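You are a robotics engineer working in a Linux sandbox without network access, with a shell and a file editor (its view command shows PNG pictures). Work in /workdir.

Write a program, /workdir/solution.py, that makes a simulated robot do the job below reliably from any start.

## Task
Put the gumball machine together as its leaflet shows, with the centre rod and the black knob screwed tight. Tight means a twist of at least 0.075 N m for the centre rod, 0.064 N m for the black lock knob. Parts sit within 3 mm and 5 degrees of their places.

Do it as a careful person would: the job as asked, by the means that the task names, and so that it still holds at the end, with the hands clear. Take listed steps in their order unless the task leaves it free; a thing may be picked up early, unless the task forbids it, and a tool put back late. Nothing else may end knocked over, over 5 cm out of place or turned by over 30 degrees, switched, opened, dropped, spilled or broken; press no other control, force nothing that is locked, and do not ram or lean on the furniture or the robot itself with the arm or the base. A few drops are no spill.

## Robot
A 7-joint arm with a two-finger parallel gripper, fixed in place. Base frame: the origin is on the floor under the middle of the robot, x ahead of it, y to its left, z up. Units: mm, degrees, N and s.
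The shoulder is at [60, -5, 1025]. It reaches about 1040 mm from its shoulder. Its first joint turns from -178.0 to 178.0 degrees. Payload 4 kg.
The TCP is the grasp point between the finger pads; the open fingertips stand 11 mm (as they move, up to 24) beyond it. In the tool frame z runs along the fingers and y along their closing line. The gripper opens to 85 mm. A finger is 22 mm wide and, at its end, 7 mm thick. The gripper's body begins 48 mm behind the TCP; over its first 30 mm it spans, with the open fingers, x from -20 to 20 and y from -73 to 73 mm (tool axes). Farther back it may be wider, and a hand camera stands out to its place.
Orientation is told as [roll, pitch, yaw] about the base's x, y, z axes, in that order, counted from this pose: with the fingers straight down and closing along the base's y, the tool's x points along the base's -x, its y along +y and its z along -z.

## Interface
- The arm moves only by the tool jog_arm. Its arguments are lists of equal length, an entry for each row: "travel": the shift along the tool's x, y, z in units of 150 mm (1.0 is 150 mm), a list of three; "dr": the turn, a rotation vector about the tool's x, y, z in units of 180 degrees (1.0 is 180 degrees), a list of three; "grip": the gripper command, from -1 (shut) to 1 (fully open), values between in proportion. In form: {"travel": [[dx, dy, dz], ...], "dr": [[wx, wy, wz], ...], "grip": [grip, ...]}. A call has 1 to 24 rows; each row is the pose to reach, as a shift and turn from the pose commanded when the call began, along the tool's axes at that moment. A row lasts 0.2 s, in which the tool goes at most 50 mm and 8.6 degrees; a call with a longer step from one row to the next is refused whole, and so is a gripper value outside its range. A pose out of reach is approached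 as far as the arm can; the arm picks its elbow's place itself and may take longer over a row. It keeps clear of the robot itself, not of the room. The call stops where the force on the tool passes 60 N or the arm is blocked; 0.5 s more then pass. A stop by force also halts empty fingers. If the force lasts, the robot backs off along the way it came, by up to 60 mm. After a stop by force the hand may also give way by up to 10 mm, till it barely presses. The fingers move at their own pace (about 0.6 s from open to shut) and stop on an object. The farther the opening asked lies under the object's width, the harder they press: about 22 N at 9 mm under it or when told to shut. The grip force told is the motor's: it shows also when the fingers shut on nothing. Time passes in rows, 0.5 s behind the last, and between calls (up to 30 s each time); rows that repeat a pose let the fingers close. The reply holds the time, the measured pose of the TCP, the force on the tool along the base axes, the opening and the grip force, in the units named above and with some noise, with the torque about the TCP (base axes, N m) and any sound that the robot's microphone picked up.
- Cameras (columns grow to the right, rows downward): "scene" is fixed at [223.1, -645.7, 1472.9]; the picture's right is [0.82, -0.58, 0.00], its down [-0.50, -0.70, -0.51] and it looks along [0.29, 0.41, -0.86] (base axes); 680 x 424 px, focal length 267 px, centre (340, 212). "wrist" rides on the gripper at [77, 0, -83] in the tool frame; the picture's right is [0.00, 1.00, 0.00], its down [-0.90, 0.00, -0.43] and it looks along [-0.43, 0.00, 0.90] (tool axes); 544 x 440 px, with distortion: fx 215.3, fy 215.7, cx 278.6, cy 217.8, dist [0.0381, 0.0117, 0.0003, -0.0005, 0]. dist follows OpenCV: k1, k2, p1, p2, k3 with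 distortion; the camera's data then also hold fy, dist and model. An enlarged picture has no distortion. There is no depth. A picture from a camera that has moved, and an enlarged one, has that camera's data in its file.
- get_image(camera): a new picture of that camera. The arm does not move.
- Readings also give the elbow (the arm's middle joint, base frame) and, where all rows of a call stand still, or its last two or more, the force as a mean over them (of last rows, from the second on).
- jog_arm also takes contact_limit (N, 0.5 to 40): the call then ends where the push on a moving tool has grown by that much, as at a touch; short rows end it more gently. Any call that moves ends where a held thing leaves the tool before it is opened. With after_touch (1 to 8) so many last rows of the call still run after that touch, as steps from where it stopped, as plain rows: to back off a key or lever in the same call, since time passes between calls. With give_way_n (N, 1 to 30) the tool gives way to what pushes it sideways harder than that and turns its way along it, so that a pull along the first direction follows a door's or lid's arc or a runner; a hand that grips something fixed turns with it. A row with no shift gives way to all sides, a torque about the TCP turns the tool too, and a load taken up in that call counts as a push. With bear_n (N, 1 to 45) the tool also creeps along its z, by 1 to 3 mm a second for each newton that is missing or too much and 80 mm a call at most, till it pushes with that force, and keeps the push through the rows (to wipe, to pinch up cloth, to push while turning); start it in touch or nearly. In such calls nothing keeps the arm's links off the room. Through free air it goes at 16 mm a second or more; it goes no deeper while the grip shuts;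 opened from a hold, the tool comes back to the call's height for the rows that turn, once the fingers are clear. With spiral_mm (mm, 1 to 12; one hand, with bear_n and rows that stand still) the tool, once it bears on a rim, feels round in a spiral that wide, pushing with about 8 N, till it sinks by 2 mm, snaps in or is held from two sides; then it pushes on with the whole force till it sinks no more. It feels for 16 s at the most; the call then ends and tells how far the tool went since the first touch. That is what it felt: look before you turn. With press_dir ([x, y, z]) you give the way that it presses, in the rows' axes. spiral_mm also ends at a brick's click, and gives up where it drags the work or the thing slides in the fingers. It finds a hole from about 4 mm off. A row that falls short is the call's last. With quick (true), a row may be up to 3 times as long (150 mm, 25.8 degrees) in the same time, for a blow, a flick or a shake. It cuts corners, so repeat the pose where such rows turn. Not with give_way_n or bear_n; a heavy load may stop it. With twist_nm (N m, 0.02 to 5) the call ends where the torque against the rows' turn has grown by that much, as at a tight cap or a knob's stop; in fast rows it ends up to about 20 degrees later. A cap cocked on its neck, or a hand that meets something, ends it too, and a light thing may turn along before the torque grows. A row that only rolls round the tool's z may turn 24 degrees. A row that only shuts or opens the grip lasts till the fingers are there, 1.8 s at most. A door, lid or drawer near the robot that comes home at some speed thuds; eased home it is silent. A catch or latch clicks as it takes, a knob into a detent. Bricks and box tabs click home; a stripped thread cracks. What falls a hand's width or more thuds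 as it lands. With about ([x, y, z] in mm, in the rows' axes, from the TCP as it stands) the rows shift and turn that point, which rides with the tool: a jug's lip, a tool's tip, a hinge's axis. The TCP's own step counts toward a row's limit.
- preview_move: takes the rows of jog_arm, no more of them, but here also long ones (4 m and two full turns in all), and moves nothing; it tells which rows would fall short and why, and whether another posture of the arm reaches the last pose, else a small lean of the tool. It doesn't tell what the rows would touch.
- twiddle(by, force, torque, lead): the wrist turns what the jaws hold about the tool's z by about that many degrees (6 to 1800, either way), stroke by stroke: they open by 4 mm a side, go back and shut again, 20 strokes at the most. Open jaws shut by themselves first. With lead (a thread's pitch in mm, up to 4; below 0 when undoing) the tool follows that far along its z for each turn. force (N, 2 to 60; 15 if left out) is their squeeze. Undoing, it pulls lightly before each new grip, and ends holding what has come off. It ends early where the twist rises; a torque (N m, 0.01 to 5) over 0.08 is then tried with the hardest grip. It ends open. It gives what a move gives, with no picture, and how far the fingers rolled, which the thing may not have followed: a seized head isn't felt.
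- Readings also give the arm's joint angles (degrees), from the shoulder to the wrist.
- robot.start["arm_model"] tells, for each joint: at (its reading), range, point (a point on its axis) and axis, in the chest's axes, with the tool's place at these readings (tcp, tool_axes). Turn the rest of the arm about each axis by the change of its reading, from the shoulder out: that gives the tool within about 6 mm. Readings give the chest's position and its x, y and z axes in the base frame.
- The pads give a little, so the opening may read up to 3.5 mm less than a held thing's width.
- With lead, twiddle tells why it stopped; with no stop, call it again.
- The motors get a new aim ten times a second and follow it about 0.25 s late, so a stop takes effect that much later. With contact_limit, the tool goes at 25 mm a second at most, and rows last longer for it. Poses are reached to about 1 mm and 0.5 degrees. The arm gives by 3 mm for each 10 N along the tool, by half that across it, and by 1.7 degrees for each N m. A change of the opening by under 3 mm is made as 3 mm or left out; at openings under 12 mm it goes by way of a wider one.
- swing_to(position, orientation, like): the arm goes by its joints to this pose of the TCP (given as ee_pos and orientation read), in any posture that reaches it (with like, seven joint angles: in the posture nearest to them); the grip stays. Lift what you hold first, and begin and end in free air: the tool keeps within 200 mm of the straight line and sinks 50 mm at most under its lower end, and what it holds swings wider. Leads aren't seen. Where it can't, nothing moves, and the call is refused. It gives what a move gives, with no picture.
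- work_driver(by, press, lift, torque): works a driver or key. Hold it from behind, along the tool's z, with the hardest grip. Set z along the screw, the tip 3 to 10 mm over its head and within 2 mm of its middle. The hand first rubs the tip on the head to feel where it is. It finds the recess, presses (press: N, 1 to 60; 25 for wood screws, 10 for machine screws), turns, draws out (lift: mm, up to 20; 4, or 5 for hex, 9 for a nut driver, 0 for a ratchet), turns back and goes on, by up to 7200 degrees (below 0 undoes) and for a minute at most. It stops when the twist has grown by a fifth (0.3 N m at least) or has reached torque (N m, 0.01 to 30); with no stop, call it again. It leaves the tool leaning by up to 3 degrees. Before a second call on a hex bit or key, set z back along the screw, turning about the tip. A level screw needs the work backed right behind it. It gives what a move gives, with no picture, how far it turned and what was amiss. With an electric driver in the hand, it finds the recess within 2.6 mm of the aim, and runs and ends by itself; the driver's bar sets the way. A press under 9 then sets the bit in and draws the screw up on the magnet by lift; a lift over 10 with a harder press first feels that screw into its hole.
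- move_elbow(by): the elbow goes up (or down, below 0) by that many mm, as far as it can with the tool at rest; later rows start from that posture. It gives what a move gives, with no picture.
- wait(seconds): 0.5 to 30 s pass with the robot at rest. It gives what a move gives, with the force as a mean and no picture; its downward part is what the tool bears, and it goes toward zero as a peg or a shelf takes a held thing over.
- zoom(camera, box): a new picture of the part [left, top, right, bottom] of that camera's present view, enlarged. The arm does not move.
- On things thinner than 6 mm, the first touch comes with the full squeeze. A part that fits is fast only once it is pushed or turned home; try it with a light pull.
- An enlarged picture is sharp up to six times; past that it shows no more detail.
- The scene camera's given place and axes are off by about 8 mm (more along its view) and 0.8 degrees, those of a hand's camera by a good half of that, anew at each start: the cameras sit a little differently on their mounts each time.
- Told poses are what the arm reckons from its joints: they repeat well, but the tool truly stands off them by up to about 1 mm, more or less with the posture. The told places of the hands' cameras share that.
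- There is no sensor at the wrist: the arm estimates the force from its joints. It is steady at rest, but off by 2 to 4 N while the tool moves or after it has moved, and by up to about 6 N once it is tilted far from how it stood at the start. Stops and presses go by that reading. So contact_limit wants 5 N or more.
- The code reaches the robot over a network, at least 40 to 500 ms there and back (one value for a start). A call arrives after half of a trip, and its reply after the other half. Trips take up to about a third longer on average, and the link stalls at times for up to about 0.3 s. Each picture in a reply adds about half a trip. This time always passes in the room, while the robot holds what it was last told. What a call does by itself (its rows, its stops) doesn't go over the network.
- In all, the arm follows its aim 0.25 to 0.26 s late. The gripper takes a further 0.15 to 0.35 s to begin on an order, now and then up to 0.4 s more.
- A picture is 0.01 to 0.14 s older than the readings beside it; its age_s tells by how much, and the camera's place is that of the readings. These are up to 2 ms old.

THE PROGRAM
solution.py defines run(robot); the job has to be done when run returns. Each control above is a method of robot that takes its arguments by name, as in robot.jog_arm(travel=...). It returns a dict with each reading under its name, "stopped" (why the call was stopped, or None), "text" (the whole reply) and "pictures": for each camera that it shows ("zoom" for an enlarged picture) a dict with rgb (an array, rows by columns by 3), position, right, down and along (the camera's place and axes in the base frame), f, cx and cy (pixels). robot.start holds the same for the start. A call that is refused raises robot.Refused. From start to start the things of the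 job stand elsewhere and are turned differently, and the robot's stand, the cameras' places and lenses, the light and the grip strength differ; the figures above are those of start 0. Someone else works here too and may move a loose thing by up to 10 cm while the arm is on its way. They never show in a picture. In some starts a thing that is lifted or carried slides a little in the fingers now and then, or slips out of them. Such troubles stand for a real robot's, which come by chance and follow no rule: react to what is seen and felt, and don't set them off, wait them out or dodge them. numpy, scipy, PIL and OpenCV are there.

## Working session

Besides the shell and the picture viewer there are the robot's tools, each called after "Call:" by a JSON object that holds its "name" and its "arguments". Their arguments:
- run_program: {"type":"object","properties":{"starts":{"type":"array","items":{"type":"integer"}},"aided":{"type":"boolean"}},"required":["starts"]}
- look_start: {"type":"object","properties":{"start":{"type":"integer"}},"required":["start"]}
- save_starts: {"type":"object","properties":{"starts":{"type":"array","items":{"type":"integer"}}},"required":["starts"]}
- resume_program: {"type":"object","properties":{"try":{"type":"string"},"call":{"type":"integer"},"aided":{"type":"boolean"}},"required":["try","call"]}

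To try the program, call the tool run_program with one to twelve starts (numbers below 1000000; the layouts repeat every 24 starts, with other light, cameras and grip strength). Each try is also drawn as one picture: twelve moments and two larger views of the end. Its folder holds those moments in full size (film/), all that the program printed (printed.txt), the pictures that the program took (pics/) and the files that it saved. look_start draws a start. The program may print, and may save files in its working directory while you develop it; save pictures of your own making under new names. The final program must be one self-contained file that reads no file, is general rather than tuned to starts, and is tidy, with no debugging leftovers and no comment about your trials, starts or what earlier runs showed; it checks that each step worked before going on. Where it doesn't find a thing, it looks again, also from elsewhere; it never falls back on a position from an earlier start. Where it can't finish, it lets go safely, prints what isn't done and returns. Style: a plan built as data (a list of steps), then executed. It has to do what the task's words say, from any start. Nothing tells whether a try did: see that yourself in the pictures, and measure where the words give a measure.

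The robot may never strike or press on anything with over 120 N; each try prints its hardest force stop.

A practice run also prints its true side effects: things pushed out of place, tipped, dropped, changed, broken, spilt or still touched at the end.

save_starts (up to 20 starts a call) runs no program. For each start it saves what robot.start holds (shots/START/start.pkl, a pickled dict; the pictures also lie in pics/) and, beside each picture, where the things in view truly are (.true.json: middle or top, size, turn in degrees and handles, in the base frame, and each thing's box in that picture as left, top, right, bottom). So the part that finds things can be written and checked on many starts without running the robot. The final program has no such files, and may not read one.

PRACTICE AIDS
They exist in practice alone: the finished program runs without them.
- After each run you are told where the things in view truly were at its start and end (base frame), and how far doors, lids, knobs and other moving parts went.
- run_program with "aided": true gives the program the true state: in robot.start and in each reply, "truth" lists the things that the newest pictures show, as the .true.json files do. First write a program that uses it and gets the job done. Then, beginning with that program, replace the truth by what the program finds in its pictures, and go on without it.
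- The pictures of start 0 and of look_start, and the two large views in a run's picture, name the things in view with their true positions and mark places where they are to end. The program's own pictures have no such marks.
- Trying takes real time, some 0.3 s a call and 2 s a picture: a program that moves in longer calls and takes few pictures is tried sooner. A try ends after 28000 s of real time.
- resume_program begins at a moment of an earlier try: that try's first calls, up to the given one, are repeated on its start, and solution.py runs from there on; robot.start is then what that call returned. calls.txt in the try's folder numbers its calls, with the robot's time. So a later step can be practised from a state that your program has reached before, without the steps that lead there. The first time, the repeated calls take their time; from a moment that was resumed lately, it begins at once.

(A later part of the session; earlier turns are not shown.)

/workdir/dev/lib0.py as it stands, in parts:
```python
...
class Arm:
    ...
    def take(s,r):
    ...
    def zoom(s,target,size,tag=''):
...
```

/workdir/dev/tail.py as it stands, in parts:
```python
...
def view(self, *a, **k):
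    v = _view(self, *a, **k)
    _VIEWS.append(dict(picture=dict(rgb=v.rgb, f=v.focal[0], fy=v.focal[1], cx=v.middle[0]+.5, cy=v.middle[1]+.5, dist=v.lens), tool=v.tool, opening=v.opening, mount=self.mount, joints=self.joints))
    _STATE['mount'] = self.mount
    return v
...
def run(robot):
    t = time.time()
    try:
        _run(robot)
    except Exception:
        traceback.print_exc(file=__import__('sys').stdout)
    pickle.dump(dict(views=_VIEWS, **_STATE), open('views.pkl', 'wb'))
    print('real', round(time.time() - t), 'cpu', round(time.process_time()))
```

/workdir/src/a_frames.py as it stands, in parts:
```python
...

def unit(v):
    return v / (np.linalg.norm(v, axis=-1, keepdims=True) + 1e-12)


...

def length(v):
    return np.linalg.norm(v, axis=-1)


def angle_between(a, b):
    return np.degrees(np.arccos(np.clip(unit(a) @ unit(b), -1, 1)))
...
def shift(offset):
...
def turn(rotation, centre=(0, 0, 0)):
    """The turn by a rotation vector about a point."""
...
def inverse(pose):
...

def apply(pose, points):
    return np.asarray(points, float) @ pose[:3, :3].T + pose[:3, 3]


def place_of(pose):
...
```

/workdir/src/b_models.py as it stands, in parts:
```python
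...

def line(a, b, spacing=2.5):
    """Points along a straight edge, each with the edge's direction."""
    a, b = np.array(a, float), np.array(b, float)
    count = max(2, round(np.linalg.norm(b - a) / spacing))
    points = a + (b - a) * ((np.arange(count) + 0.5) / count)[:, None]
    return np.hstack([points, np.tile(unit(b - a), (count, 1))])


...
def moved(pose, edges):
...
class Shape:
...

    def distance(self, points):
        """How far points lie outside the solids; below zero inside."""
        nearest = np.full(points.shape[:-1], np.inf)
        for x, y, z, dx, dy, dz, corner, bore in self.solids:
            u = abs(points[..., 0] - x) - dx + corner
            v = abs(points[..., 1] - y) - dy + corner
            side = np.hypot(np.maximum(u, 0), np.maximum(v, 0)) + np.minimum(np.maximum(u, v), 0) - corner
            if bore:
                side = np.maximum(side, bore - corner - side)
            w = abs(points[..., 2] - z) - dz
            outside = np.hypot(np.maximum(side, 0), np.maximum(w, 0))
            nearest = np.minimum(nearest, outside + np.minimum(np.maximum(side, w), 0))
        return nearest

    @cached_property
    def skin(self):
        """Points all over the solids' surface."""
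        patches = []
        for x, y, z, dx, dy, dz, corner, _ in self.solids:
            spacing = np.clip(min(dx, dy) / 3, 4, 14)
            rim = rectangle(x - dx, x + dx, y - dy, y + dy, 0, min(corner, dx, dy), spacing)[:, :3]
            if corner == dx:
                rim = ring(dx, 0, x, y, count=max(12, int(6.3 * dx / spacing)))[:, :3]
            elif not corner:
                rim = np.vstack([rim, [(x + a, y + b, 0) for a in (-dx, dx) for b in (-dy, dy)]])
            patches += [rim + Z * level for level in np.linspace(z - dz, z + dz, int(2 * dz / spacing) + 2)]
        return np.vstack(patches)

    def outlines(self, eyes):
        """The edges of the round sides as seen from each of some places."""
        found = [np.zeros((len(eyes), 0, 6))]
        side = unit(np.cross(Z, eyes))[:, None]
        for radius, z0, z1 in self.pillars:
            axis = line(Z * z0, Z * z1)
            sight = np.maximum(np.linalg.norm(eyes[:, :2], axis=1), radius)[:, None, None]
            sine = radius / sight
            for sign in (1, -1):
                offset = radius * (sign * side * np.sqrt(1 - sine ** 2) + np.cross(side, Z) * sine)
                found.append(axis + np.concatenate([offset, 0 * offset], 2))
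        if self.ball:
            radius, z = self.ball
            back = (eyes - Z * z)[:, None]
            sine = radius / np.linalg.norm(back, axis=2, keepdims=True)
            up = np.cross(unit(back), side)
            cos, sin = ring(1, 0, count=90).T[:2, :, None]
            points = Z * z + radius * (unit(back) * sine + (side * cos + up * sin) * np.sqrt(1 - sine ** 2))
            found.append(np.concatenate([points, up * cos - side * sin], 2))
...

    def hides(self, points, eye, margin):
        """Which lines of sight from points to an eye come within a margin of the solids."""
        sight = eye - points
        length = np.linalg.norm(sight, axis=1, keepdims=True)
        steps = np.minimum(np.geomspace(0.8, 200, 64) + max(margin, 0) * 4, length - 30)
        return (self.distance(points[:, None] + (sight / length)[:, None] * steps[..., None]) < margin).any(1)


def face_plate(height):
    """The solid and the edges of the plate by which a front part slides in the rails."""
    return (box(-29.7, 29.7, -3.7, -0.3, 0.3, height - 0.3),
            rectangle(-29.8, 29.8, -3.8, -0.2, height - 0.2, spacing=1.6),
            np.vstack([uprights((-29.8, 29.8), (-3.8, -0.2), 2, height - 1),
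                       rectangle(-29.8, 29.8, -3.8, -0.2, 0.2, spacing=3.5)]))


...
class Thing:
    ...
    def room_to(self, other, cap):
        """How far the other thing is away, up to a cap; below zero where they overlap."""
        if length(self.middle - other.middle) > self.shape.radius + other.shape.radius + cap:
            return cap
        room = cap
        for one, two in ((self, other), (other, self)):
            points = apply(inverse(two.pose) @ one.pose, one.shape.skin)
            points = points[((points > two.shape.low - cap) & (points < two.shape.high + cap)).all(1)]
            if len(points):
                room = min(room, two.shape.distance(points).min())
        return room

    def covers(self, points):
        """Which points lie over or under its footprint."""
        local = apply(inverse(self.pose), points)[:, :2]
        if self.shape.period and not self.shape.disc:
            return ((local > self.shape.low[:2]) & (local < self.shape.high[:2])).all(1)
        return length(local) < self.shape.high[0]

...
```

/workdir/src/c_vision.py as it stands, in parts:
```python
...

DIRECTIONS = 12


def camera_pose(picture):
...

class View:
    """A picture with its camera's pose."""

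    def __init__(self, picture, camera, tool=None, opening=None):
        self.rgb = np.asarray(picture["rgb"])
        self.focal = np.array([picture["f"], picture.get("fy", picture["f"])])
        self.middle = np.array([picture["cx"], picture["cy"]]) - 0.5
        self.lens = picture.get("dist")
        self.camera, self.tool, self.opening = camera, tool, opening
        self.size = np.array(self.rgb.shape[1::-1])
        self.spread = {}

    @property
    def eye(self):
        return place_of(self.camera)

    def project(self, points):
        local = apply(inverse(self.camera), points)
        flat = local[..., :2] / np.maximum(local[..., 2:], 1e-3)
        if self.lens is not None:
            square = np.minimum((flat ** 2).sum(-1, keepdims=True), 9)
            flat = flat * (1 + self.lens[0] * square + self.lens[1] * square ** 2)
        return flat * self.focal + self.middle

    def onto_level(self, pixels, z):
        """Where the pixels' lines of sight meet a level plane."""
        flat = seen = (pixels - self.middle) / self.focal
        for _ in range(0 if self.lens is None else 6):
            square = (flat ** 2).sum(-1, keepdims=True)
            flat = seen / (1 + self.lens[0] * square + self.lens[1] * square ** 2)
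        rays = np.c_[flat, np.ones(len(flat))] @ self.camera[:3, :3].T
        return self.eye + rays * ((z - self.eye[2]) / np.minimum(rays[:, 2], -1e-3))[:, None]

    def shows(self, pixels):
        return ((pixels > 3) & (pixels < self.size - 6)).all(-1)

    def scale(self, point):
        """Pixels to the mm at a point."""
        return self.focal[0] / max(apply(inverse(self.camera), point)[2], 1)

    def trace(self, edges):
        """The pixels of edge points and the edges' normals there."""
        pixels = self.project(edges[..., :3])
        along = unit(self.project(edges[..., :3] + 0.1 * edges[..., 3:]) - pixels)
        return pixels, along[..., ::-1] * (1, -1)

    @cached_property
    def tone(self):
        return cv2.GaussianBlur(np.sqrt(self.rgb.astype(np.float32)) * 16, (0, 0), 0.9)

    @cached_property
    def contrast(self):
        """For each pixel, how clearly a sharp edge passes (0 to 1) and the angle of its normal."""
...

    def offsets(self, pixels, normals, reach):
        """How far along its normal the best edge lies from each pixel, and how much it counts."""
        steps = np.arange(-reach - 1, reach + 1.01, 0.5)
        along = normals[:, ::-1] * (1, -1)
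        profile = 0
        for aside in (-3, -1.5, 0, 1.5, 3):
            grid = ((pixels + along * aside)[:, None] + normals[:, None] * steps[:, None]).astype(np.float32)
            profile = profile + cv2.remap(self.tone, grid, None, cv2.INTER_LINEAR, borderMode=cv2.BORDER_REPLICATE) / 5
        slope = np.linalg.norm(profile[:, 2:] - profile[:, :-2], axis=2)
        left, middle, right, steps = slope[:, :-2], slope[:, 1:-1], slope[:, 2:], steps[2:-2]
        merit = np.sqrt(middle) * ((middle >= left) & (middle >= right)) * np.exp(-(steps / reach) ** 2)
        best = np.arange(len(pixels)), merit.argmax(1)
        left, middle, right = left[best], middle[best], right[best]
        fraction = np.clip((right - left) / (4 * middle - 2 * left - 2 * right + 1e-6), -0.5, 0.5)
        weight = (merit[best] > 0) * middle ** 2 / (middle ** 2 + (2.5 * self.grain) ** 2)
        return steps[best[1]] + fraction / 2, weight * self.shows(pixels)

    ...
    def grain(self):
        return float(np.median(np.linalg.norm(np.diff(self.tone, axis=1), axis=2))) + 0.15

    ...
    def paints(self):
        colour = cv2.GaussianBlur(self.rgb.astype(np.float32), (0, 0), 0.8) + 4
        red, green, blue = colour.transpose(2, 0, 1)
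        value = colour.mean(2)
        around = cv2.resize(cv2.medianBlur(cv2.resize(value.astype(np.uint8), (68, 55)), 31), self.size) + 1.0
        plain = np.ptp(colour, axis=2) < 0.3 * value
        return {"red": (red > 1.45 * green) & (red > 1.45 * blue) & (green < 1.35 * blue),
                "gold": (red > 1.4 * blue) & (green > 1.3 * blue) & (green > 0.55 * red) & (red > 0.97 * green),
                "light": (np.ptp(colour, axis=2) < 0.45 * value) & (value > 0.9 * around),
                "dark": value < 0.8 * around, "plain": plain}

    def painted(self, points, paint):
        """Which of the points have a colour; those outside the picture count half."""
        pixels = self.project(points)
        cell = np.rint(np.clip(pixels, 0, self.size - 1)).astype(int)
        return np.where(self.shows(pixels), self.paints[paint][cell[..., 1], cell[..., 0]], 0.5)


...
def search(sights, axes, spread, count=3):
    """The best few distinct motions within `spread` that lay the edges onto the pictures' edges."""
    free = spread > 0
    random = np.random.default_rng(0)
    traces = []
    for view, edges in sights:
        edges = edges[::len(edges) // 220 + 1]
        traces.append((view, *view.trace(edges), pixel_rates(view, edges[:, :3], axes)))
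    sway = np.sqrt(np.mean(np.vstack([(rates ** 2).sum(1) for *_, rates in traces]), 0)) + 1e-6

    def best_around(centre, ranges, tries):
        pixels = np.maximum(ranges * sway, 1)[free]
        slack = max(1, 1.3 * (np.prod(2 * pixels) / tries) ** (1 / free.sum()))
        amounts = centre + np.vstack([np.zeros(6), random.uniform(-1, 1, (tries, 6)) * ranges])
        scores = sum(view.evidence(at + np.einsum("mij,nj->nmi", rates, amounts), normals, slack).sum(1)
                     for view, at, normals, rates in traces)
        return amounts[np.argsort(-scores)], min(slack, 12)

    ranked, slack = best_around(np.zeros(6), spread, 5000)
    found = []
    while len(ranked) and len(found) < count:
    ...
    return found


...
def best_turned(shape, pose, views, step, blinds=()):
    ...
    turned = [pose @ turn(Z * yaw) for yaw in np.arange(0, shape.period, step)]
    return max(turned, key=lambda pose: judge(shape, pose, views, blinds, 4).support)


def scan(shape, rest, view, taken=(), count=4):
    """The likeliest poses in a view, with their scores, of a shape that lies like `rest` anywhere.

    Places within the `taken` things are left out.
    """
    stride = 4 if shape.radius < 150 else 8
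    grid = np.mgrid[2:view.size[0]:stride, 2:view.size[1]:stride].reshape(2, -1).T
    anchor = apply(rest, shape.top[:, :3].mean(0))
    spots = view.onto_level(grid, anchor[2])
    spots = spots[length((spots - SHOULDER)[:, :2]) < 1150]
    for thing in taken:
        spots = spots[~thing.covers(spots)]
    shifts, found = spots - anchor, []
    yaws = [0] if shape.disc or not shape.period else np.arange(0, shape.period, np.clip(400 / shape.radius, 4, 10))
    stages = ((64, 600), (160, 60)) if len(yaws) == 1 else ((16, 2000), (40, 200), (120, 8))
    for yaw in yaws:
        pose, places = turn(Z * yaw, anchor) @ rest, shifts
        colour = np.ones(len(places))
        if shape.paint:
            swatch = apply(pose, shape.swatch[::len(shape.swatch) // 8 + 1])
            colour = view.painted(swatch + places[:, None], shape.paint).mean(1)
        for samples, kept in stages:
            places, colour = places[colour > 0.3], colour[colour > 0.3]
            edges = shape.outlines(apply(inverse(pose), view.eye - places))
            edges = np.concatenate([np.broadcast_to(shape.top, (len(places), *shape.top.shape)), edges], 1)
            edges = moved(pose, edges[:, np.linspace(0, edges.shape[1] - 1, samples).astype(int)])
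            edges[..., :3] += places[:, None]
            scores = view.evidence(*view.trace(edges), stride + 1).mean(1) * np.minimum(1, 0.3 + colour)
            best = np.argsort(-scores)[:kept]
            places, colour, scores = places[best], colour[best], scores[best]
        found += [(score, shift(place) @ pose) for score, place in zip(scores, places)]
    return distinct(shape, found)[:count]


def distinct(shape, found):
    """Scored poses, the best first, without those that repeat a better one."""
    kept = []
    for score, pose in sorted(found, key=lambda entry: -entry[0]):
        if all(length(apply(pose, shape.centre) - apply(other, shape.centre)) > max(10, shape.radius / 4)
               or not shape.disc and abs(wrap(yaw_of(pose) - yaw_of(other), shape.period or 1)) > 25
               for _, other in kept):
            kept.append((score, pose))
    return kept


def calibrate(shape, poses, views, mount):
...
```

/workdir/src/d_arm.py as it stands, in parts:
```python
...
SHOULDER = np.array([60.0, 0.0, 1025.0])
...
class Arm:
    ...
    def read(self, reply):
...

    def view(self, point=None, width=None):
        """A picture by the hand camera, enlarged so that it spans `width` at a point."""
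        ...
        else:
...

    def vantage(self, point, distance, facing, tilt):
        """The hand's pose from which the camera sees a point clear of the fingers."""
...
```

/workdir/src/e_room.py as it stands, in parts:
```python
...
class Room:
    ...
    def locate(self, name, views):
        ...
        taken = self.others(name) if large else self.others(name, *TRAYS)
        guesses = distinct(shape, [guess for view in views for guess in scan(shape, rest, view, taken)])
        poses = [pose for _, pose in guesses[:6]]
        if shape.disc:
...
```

```bash
cd /workdir; python3 - <<'E'
s=open('src/a_frames.py').read()
s=s.replace('''def apply(pose, points):
    return np.asarray(points, float) @ pose[:3, :3].T + pose[:3, 3]
''','''def apply(pose, points):
    points = np.asarray(points, float)
    return cv2.transform(points.reshape(-1, 1, 3), pose[:3]).reshape(points.shape) if points.size else points
''')
s=s.replace('''    return v / (np.linalg.norm(v, axis=-1, keepdims=True) + 1e-12)''','''    return v / (length(v)[..., None] + 1e-12)''')
s=s.replace('''def length(v):
    return np.linalg.norm(v, axis=-1)


''','')
s=s.replace('''def unit(v):''','''def length(v):
    return np.sqrt(np.einsum("...i,...i", v, v))


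def unit(v):''')
open('src/a_frames.py','w').write(s)

s=open('src/b_models.py').read()
a=s.index('    def distance(self, points):'); b=s.index('    @cached_property\n    def skin')
s=s[:a]+'''    def distance(self, points, cap):
        """How far points lie outside the solids, up to a cap; below zero inside."""
        nearest = np.full(len(points), float(cap))
        reach = max(cap, 0)
        near = np.flatnonzero(within(points, self.low - reach, self.high + reach))
        for x, y, z, dx, dy, dz, corner, bore in self.solids if len(near) else ():
            close = near[abs(points[near, 2] - z) < dz + reach]
            u, v, w = (abs(points[close] - (x, y, z)) - (dx - corner, dy - corner, dz)).T
            side = np.hypot(np.maximum(u, 0), np.maximum(v, 0)) + np.minimum(np.maximum(u, v), 0) - corner
            if bore:
                side = np.maximum(side, bore - corner - side)
            gap = np.hypot(np.maximum(side, 0), np.maximum(w, 0)) + np.minimum(np.maximum(side, w), 0)
            nearest[close] = np.minimum(nearest[close], gap)
        return nearest

'''+s[b:]
a=s.index('    def hides(self'); b=s.index('def face_plate')
s=s[:a]+'''    def hides(self, points, eye, margin):
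        """Which lines of sight from points to an eye come within a margin of the solids."""
        sight = eye - points
        closest = np.clip(((self.centre - points) * unit(sight)).sum(1), 0, length(sight))
        hidden = length(points + unit(sight) * closest[:, None] - self.centre) < self.radius
        steps = np.minimum(SIGHT_STEPS + max(margin, 0) * 4, length(sight[hidden])[:, None] - 30)
        samples = points[hidden, None] + unit(sight[hidden])[:, None] * steps[..., None]
        hidden[hidden] = (self.distance(samples.reshape(-1, 3), margin) < margin).reshape(steps.shape).any(1)
        return hidden


'''+s[b:]
s=s.replace('''def line(a, b''','''SIGHT_STEPS = np.geomspace(0.8, 220, 56)


def within(points, low, high):
    inside = True
    for axis, (least, most) in enumerate(zip(low, high)):
        inside = inside & (points[..., axis] > least) & (points[..., axis] < most)
    return inside


def line(a, b''',1)
s=s.replace('''        room = cap
        for one, two in ((self, other), (other, self)):
            points = apply(inverse(two.pose) @ one.pose, one.shape.skin)
            points = points[((points > two.shape.low - cap) & (points < two.shape.high + cap)).all(1)]
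            if len(points):
                room = min(room, two.shape.distance(points).min())
        return room
''','''        return min(two.shape.distance(apply(inverse(two.pose) @ one.pose, one.shape.skin), cap).min()
                   for one, two in ((self, other), (other, self)))
''')
s=s.replace("return ((local > self.shape.low[:2]) & (local < self.shape.high[:2])).all(1)","return within(local, self.shape.low[:2], self.shape.high[:2])")
open('src/b_models.py','w').write(s)

s=open('src/c_vision.py').read()
a=s.index('class View:'); b=s.index('    @cached_property\n    def tone')
s=s[:a]+'''class View:
    """A picture without distortion, with its camera's pose and the hand's pose and opening."""

    def __init__(self, picture, camera, tool=None, opening=None):
        self.rgb = np.asarray(picture["rgb"])
        self.lens = np.array([[picture["f"], 0, picture["cx"] - 0.5],
                              [0, picture.get("fy", picture["f"]), picture["cy"] - 0.5], [0, 0, 1]])
        self.camera, self.tool, self.opening = camera, tool, opening
        self.size = np.array(self.rgb.shape[1::-1])
        self.spread = {}

    @property
    def eye(self):
        return place_of(self.camera)

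    def project(self, points):
        matrix = self.lens @ inverse(self.camera)[:3]
        pixels = cv2.perspectiveTransform(points.reshape(-1, 1, 3), matrix) if points.size else points
        return pixels.reshape(*points.shape[:-1], 2)

    def onto_level(self, pixels, z):
        """Where the pixels' lines of sight meet a level plane."""
        rays = np.c_[pixels, np.ones(len(pixels))] @ (self.camera[:3, :3] @ np.linalg.inv(self.lens)).T
        return self.eye + rays * ((z - self.eye[2]) / np.minimum(rays[:, 2], -1e-3))[:, None]

    def shows(self, pixels):
        return within(pixels, (3, 3), self.size - 6)

    def scale(self, point):
        """Pixels to the mm at a point."""
        return self.lens[0, 0] / max(apply(inverse(self.camera), point)[2], 1)

    def trace(self, edges):
        """The pixels of edge points and the edges' normals there."""
        pixels = self.project(edges[..., :3])
        along = unit(self.project(edges[..., :3] + 0.1 * edges[..., 3:]) - pixels)
        return pixels, along[..., ::-1] * (1, -1)

    def look_up(self, picture, pixels, outside, layer=0):
        """The values of a picture, or of layers of one, at pixels."""
        width, height = self.size
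        column, row = np.moveaxis((pixels + 0.5).astype(np.int32), -1, 0)
        return np.where(self.shows(pixels), picture.take((layer * height + row) * width + column, mode="clip"), outside)

'''+s[b:]
a=s.index('    @cached_property\n    def contrast'); b=s.index('    def offsets(')
s=s[:a]+'''    @cached_property
    def contrast(self):
        """For each direction of the normal and each pixel, how clearly a sharp edge passes (0 to 255)."""
        gx, gy = (cv2.Sobel(self.tone, cv2.CV_32F, *order, scale=1 / 8) for order in ((1, 0), (0, 1)))
        xx, yy, xy = (cv2.GaussianBlur(np.einsum("ijk,ijk->ij", a, b), (0, 0), 0.8)
                      for a, b in ((gx, gx), (gy, gy), (gx, gy)))
        slope = np.sqrt(np.hypot(xx - yy, 2 * xy))
        ridge = np.maximum(slope - 0.8 * cv2.GaussianBlur(slope, (0, 0), 3), 0)
        strength = (255 * ridge / (ridge + 2.5 * np.median(slope) + 0.3)).astype(np.uint8)
        angle = (np.degrees(np.arctan2(2 * xy, xx - yy)) % 360 / 2).astype(np.uint8)
        match = np.cos(np.radians(np.arange(256) + 0.5 - np.arange(0, 180, 180 / DIRECTIONS)[:, None])) ** 16
        return [cv2.multiply(strength, cv2.LUT(angle, table), scale=1 / 255) for table in (255 * match).astype(np.uint8)]

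    def evidence(self, pixels, normals, slack):
        """How clearly (0 to 1) an edge of the right direction passes within `slack` pixels of each pixel."""
        slack = min(SLACKS, key=lambda known: abs(known - slack))
        if slack not in self.spread:
            disc = cv2.getStructuringElement(cv2.MORPH_ELLIPSE, (slack // 2 * 2 + 1,) * 2)
            self.spread[slack] = np.array([cv2.GaussianBlur(cv2.dilate(layer, disc), (0, 0), slack / 2.5)
                                           for layer in self.contrast])
        angle = np.arctan2(normals[..., 1], normals[..., 0], dtype=np.float32)
        layer = (angle * (DIRECTIONS / np.pi) + DIRECTIONS + 0.5).astype(np.int32) % DIRECTIONS
        return self.look_up(self.spread[slack], pixels, 0, layer) / np.float32(255)

'''+s[b:]
s=s.replace("DIRECTIONS = 12\n","DIRECTIONS = 12\nSLACKS = (2, 5, 9)\n")
s=s.replace('''        pixels = self.project(points)
        cell = np.rint(np.clip(pixels, 0, self.size - 1)).astype(int)
        return np.where(self.shows(pixels), self.paints[paint][cell[..., 1], cell[..., 0]], 0.5)
''','''        return self.look_up(self.paints[paint], self.project(points), 0.5)
''')
s=s.replace("        plain = np.ptp(colour, axis=2) < 0.3 * value\n","        span = np.maximum.reduce([red, green, blue]) - np.minimum.reduce([red, green, blue])\n")
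s=s.replace('(np.ptp(colour, axis=2) < 0.45 * value)','(span < 0.45 * value)').replace('"plain": plain}','"plain": span < 0.3 * value}').replace("value = colour.mean(2)","value = (red + green + blue) / 3")
s=s.replace("np.linalg.norm(np.diff(self.tone, axis=1), axis=2)","length(np.diff(self.tone[::3], axis=1))").replace("np.linalg.norm(profile[:, 2:] - profile[:, :-2], axis=2)","length(profile[:, 2:] - profile[:, :-2])")
s=s.replace("edges = edges[::len(edges) // 220 + 1]","edges = edges[::len(edges) * len(sights) // 240 + 1]")
s=s.replace('at + np.einsum("mij,nj->nmi", rates, amounts), normals','at + (amounts @ rates.reshape(-1, 6).T).reshape(-1, *at.shape), normals')
s=s.replace("min(slack, 12)","min(slack, 9)").replace("spread, 5000)","spread, 3000)")
a=s.index('def scan('); b=s.index('def distinct(')
s=s[:a]+'''def scan(shape, rest, view, taken=(), count=4):
    """The likeliest poses in a view, with their scores, of a shape that lies like `rest` anywhere.

    Places within the `taken` things are left out.
    """
    def scores(pose, shifts, samples):
        outlines = shape.outlines(apply(inverse(pose), view.eye - shifts))
        chosen = np.linspace(0, len(shape.top) + outlines.shape[1] - 1, samples).astype(int)
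        top = moved(pose, shape.top[chosen[chosen < len(shape.top)]])
        edges = np.concatenate([np.broadcast_to(top, (len(shifts), *top.shape)),
                                moved(pose, outlines[:, chosen[len(top):] - len(shape.top)])], 1)
        edges[..., :3] += shifts[:, None]
        return view.evidence(*view.trace(edges), stride + 1).mean(1)

    stride = 4 if shape.radius < 150 else 8
    anchor = apply(rest, shape.top[:, :3].mean(0))
    grid = np.mgrid[2:view.size[0]:stride, 2:view.size[1]:stride].reshape(2, -1).T
    if shape.radius < 40:
        busy = cv2.blur(np.max(view.contrast, 0), (int(shape.radius * view.scale(anchor)) + 3,) * 2)
        busy = view.look_up(busy, grid, 0)
        grid = grid[busy > np.quantile(busy, 0.6)]
    spots = view.onto_level(grid, anchor[2])
    spots = spots[length((spots - SHOULDER)[:, :2]) < 1150]
    for thing in taken:
        spots = spots[~thing.covers(spots)]
    yaws = [0] if shape.disc or not shape.period else np.arange(0, shape.period, np.clip(400 / shape.radius, 4, 10))
    found = []
    for yaw in yaws:
        pose, shifts = turn(Z * yaw, anchor) @ rest, spots - anchor
        colour = np.ones(len(shifts))
        if shape.paint:
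            swatch = apply(pose, shape.swatch[::len(shape.swatch) // 8 + 1])
            colour = view.painted(swatch + shifts[:, None], shape.paint).mean(1)
        shifts, weight = shifts[colour > 0.3], np.minimum(1, 0.3 + colour[colour > 0.3])
        for samples, kept in ((48, 600), (160, 60)) if len(yaws) == 1 else ((16, 700), (40, 100), (120, 5)):
            merit = weight * np.concatenate([scores(pose, some, samples)
                                             for some in np.array_split(shifts, len(shifts) // 1000 + 1)])
            best = np.argsort(-merit)[:kept]
            shifts, weight, merit = shifts[best], weight[best], merit[best]
        found += [(score, shift(offset) @ pose) for score, offset in zip(merit, shifts)]
    return distinct(shape, found, count)


'''+s[b:]
s=s.replace("def distinct(shape, found):","def distinct(shape, found, count):").replace('"""Scored poses, the best first, without those that repeat a better one."""','"""The best few of some scored poses, without those that repeat a better one."""')
s=s.replace('''            kept.append((score, pose))
    return kept''','''            kept.append((score, pose))
            if len(kept) == count:
                break
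    return kept''')
s=s.replace("blinds, 4).support","blinds, 5).support")
open('src/c_vision.py','w').write(s)
s=open('src/e_room.py').read()
s=s.replace("scan(shape, rest, view, taken)])","scan(shape, rest, view, taken)], 6)").replace("in guesses[:6]]","in guesses]")
open('src/e_room.py','w').write(s)
s=open('src/d_arm.py').read()
a=s.index('    def view(self'); b=s.index('    def vantage(')
s=s[:a]+'''    def view(self, point, width):
        """A picture by the hand camera, enlarged so that it spans `width` at a point."""
        camera = self.pose @ self.mount
        whole = View(self.lens, camera)
        half = whole.size / 2 * np.clip(width * whole.scale(point) / whole.size[1], 0.15, 1)
        middle = np.clip(whole.project(point), half, whole.size - half)
        frame = np.rint([*(middle - half), *(middle + half)]).astype(int).tolist()
        return View(self.robot.zoom(camera="wrist", box=frame)["pictures"]["zoom"], camera, self.pose, self.opening)

'''+s[b:]
open('src/d_arm.py','w').write(s)
s=open('dev/tail.py').read()
s=s.replace("f=v.focal[0], fy=v.focal[1], cx=v.middle[0]+.5, cy=v.middle[1]+.5, dist=v.lens","f=v.lens[0,0], fy=v.lens[1,1], cx=v.lens[0,2]+.5, cy=v.lens[1,2]+.5")
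s=s.replace("'cpu', round(time.process_time()))","'cpu', round(time.process_time()), 'MB', __import__('resource').getrusage(0).ru_maxrss // 1024)")
open('dev/tail.py','w').write(s)
E
OMP_NUM_THREADS=1 python3 -m cProfile -s tottime dev/t4.py 010_start7 | head -20 | cut -c1-260
```

```text
7 firs 47/36 (2s)|seco 36/23 (2s)|leaf 68/23 (2s)|hopp 64/28 (1s)|lid 72/35 (1s)|dosi 77/37 (1s)|brus 70/17 (2s)|coin 25/22 MISS (1s)|glob 43/14 (2s)|chut 58/40 (3s)|knob 61/25 (1s)|cent 55/20 (1s) 19s 241 MB
         5177714 function calls (5158959 primitive calls) in 19.737 seconds

   Ordered by: internal time

   ncalls  tottime  percall  cumtime  percall filename:lineno(function)
     5712    1.857    0.000    2.856    0.000 <string>:496(offsets)
    11041    1.563    0.000    3.794    0.000 <string>:456(trace)
     4500    1.343    0.000    8.022    0.002 <string>:659(scores)
    66656    1.192    0.000    1.192    0.000 {perspectiveTransform}
     8736    1.135    0.000    1.573    0.000 <string>:190(distance)
     8610    1.099    0.000    3.171    0.000 <string>:245(hides)
    24282    0.931    0.000    0.931    0.000 <string>:116(within)
    85627    0.781    0.000    0.781    0.000 {built-in method numpy._core._multiarray_umath.c_einsum}
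    28560    0.672    0.000    0.672    0.000 {remap}
     6656    0.647    0.000    1.368    0.000 <string>:219(outlines)
     7246    0.644    0.000    1.788    0.000 <string>:462(look_up)
    45124    0.459    0.000    1.252    0.000 <string>:29(unit)
     5737    0.410    0.000    2.267    0.000 <string>:485(evidence)
     7268    0.405    0.000    0.405    0.000 {method 'take' of 'numpy.ndarray' objects}
```

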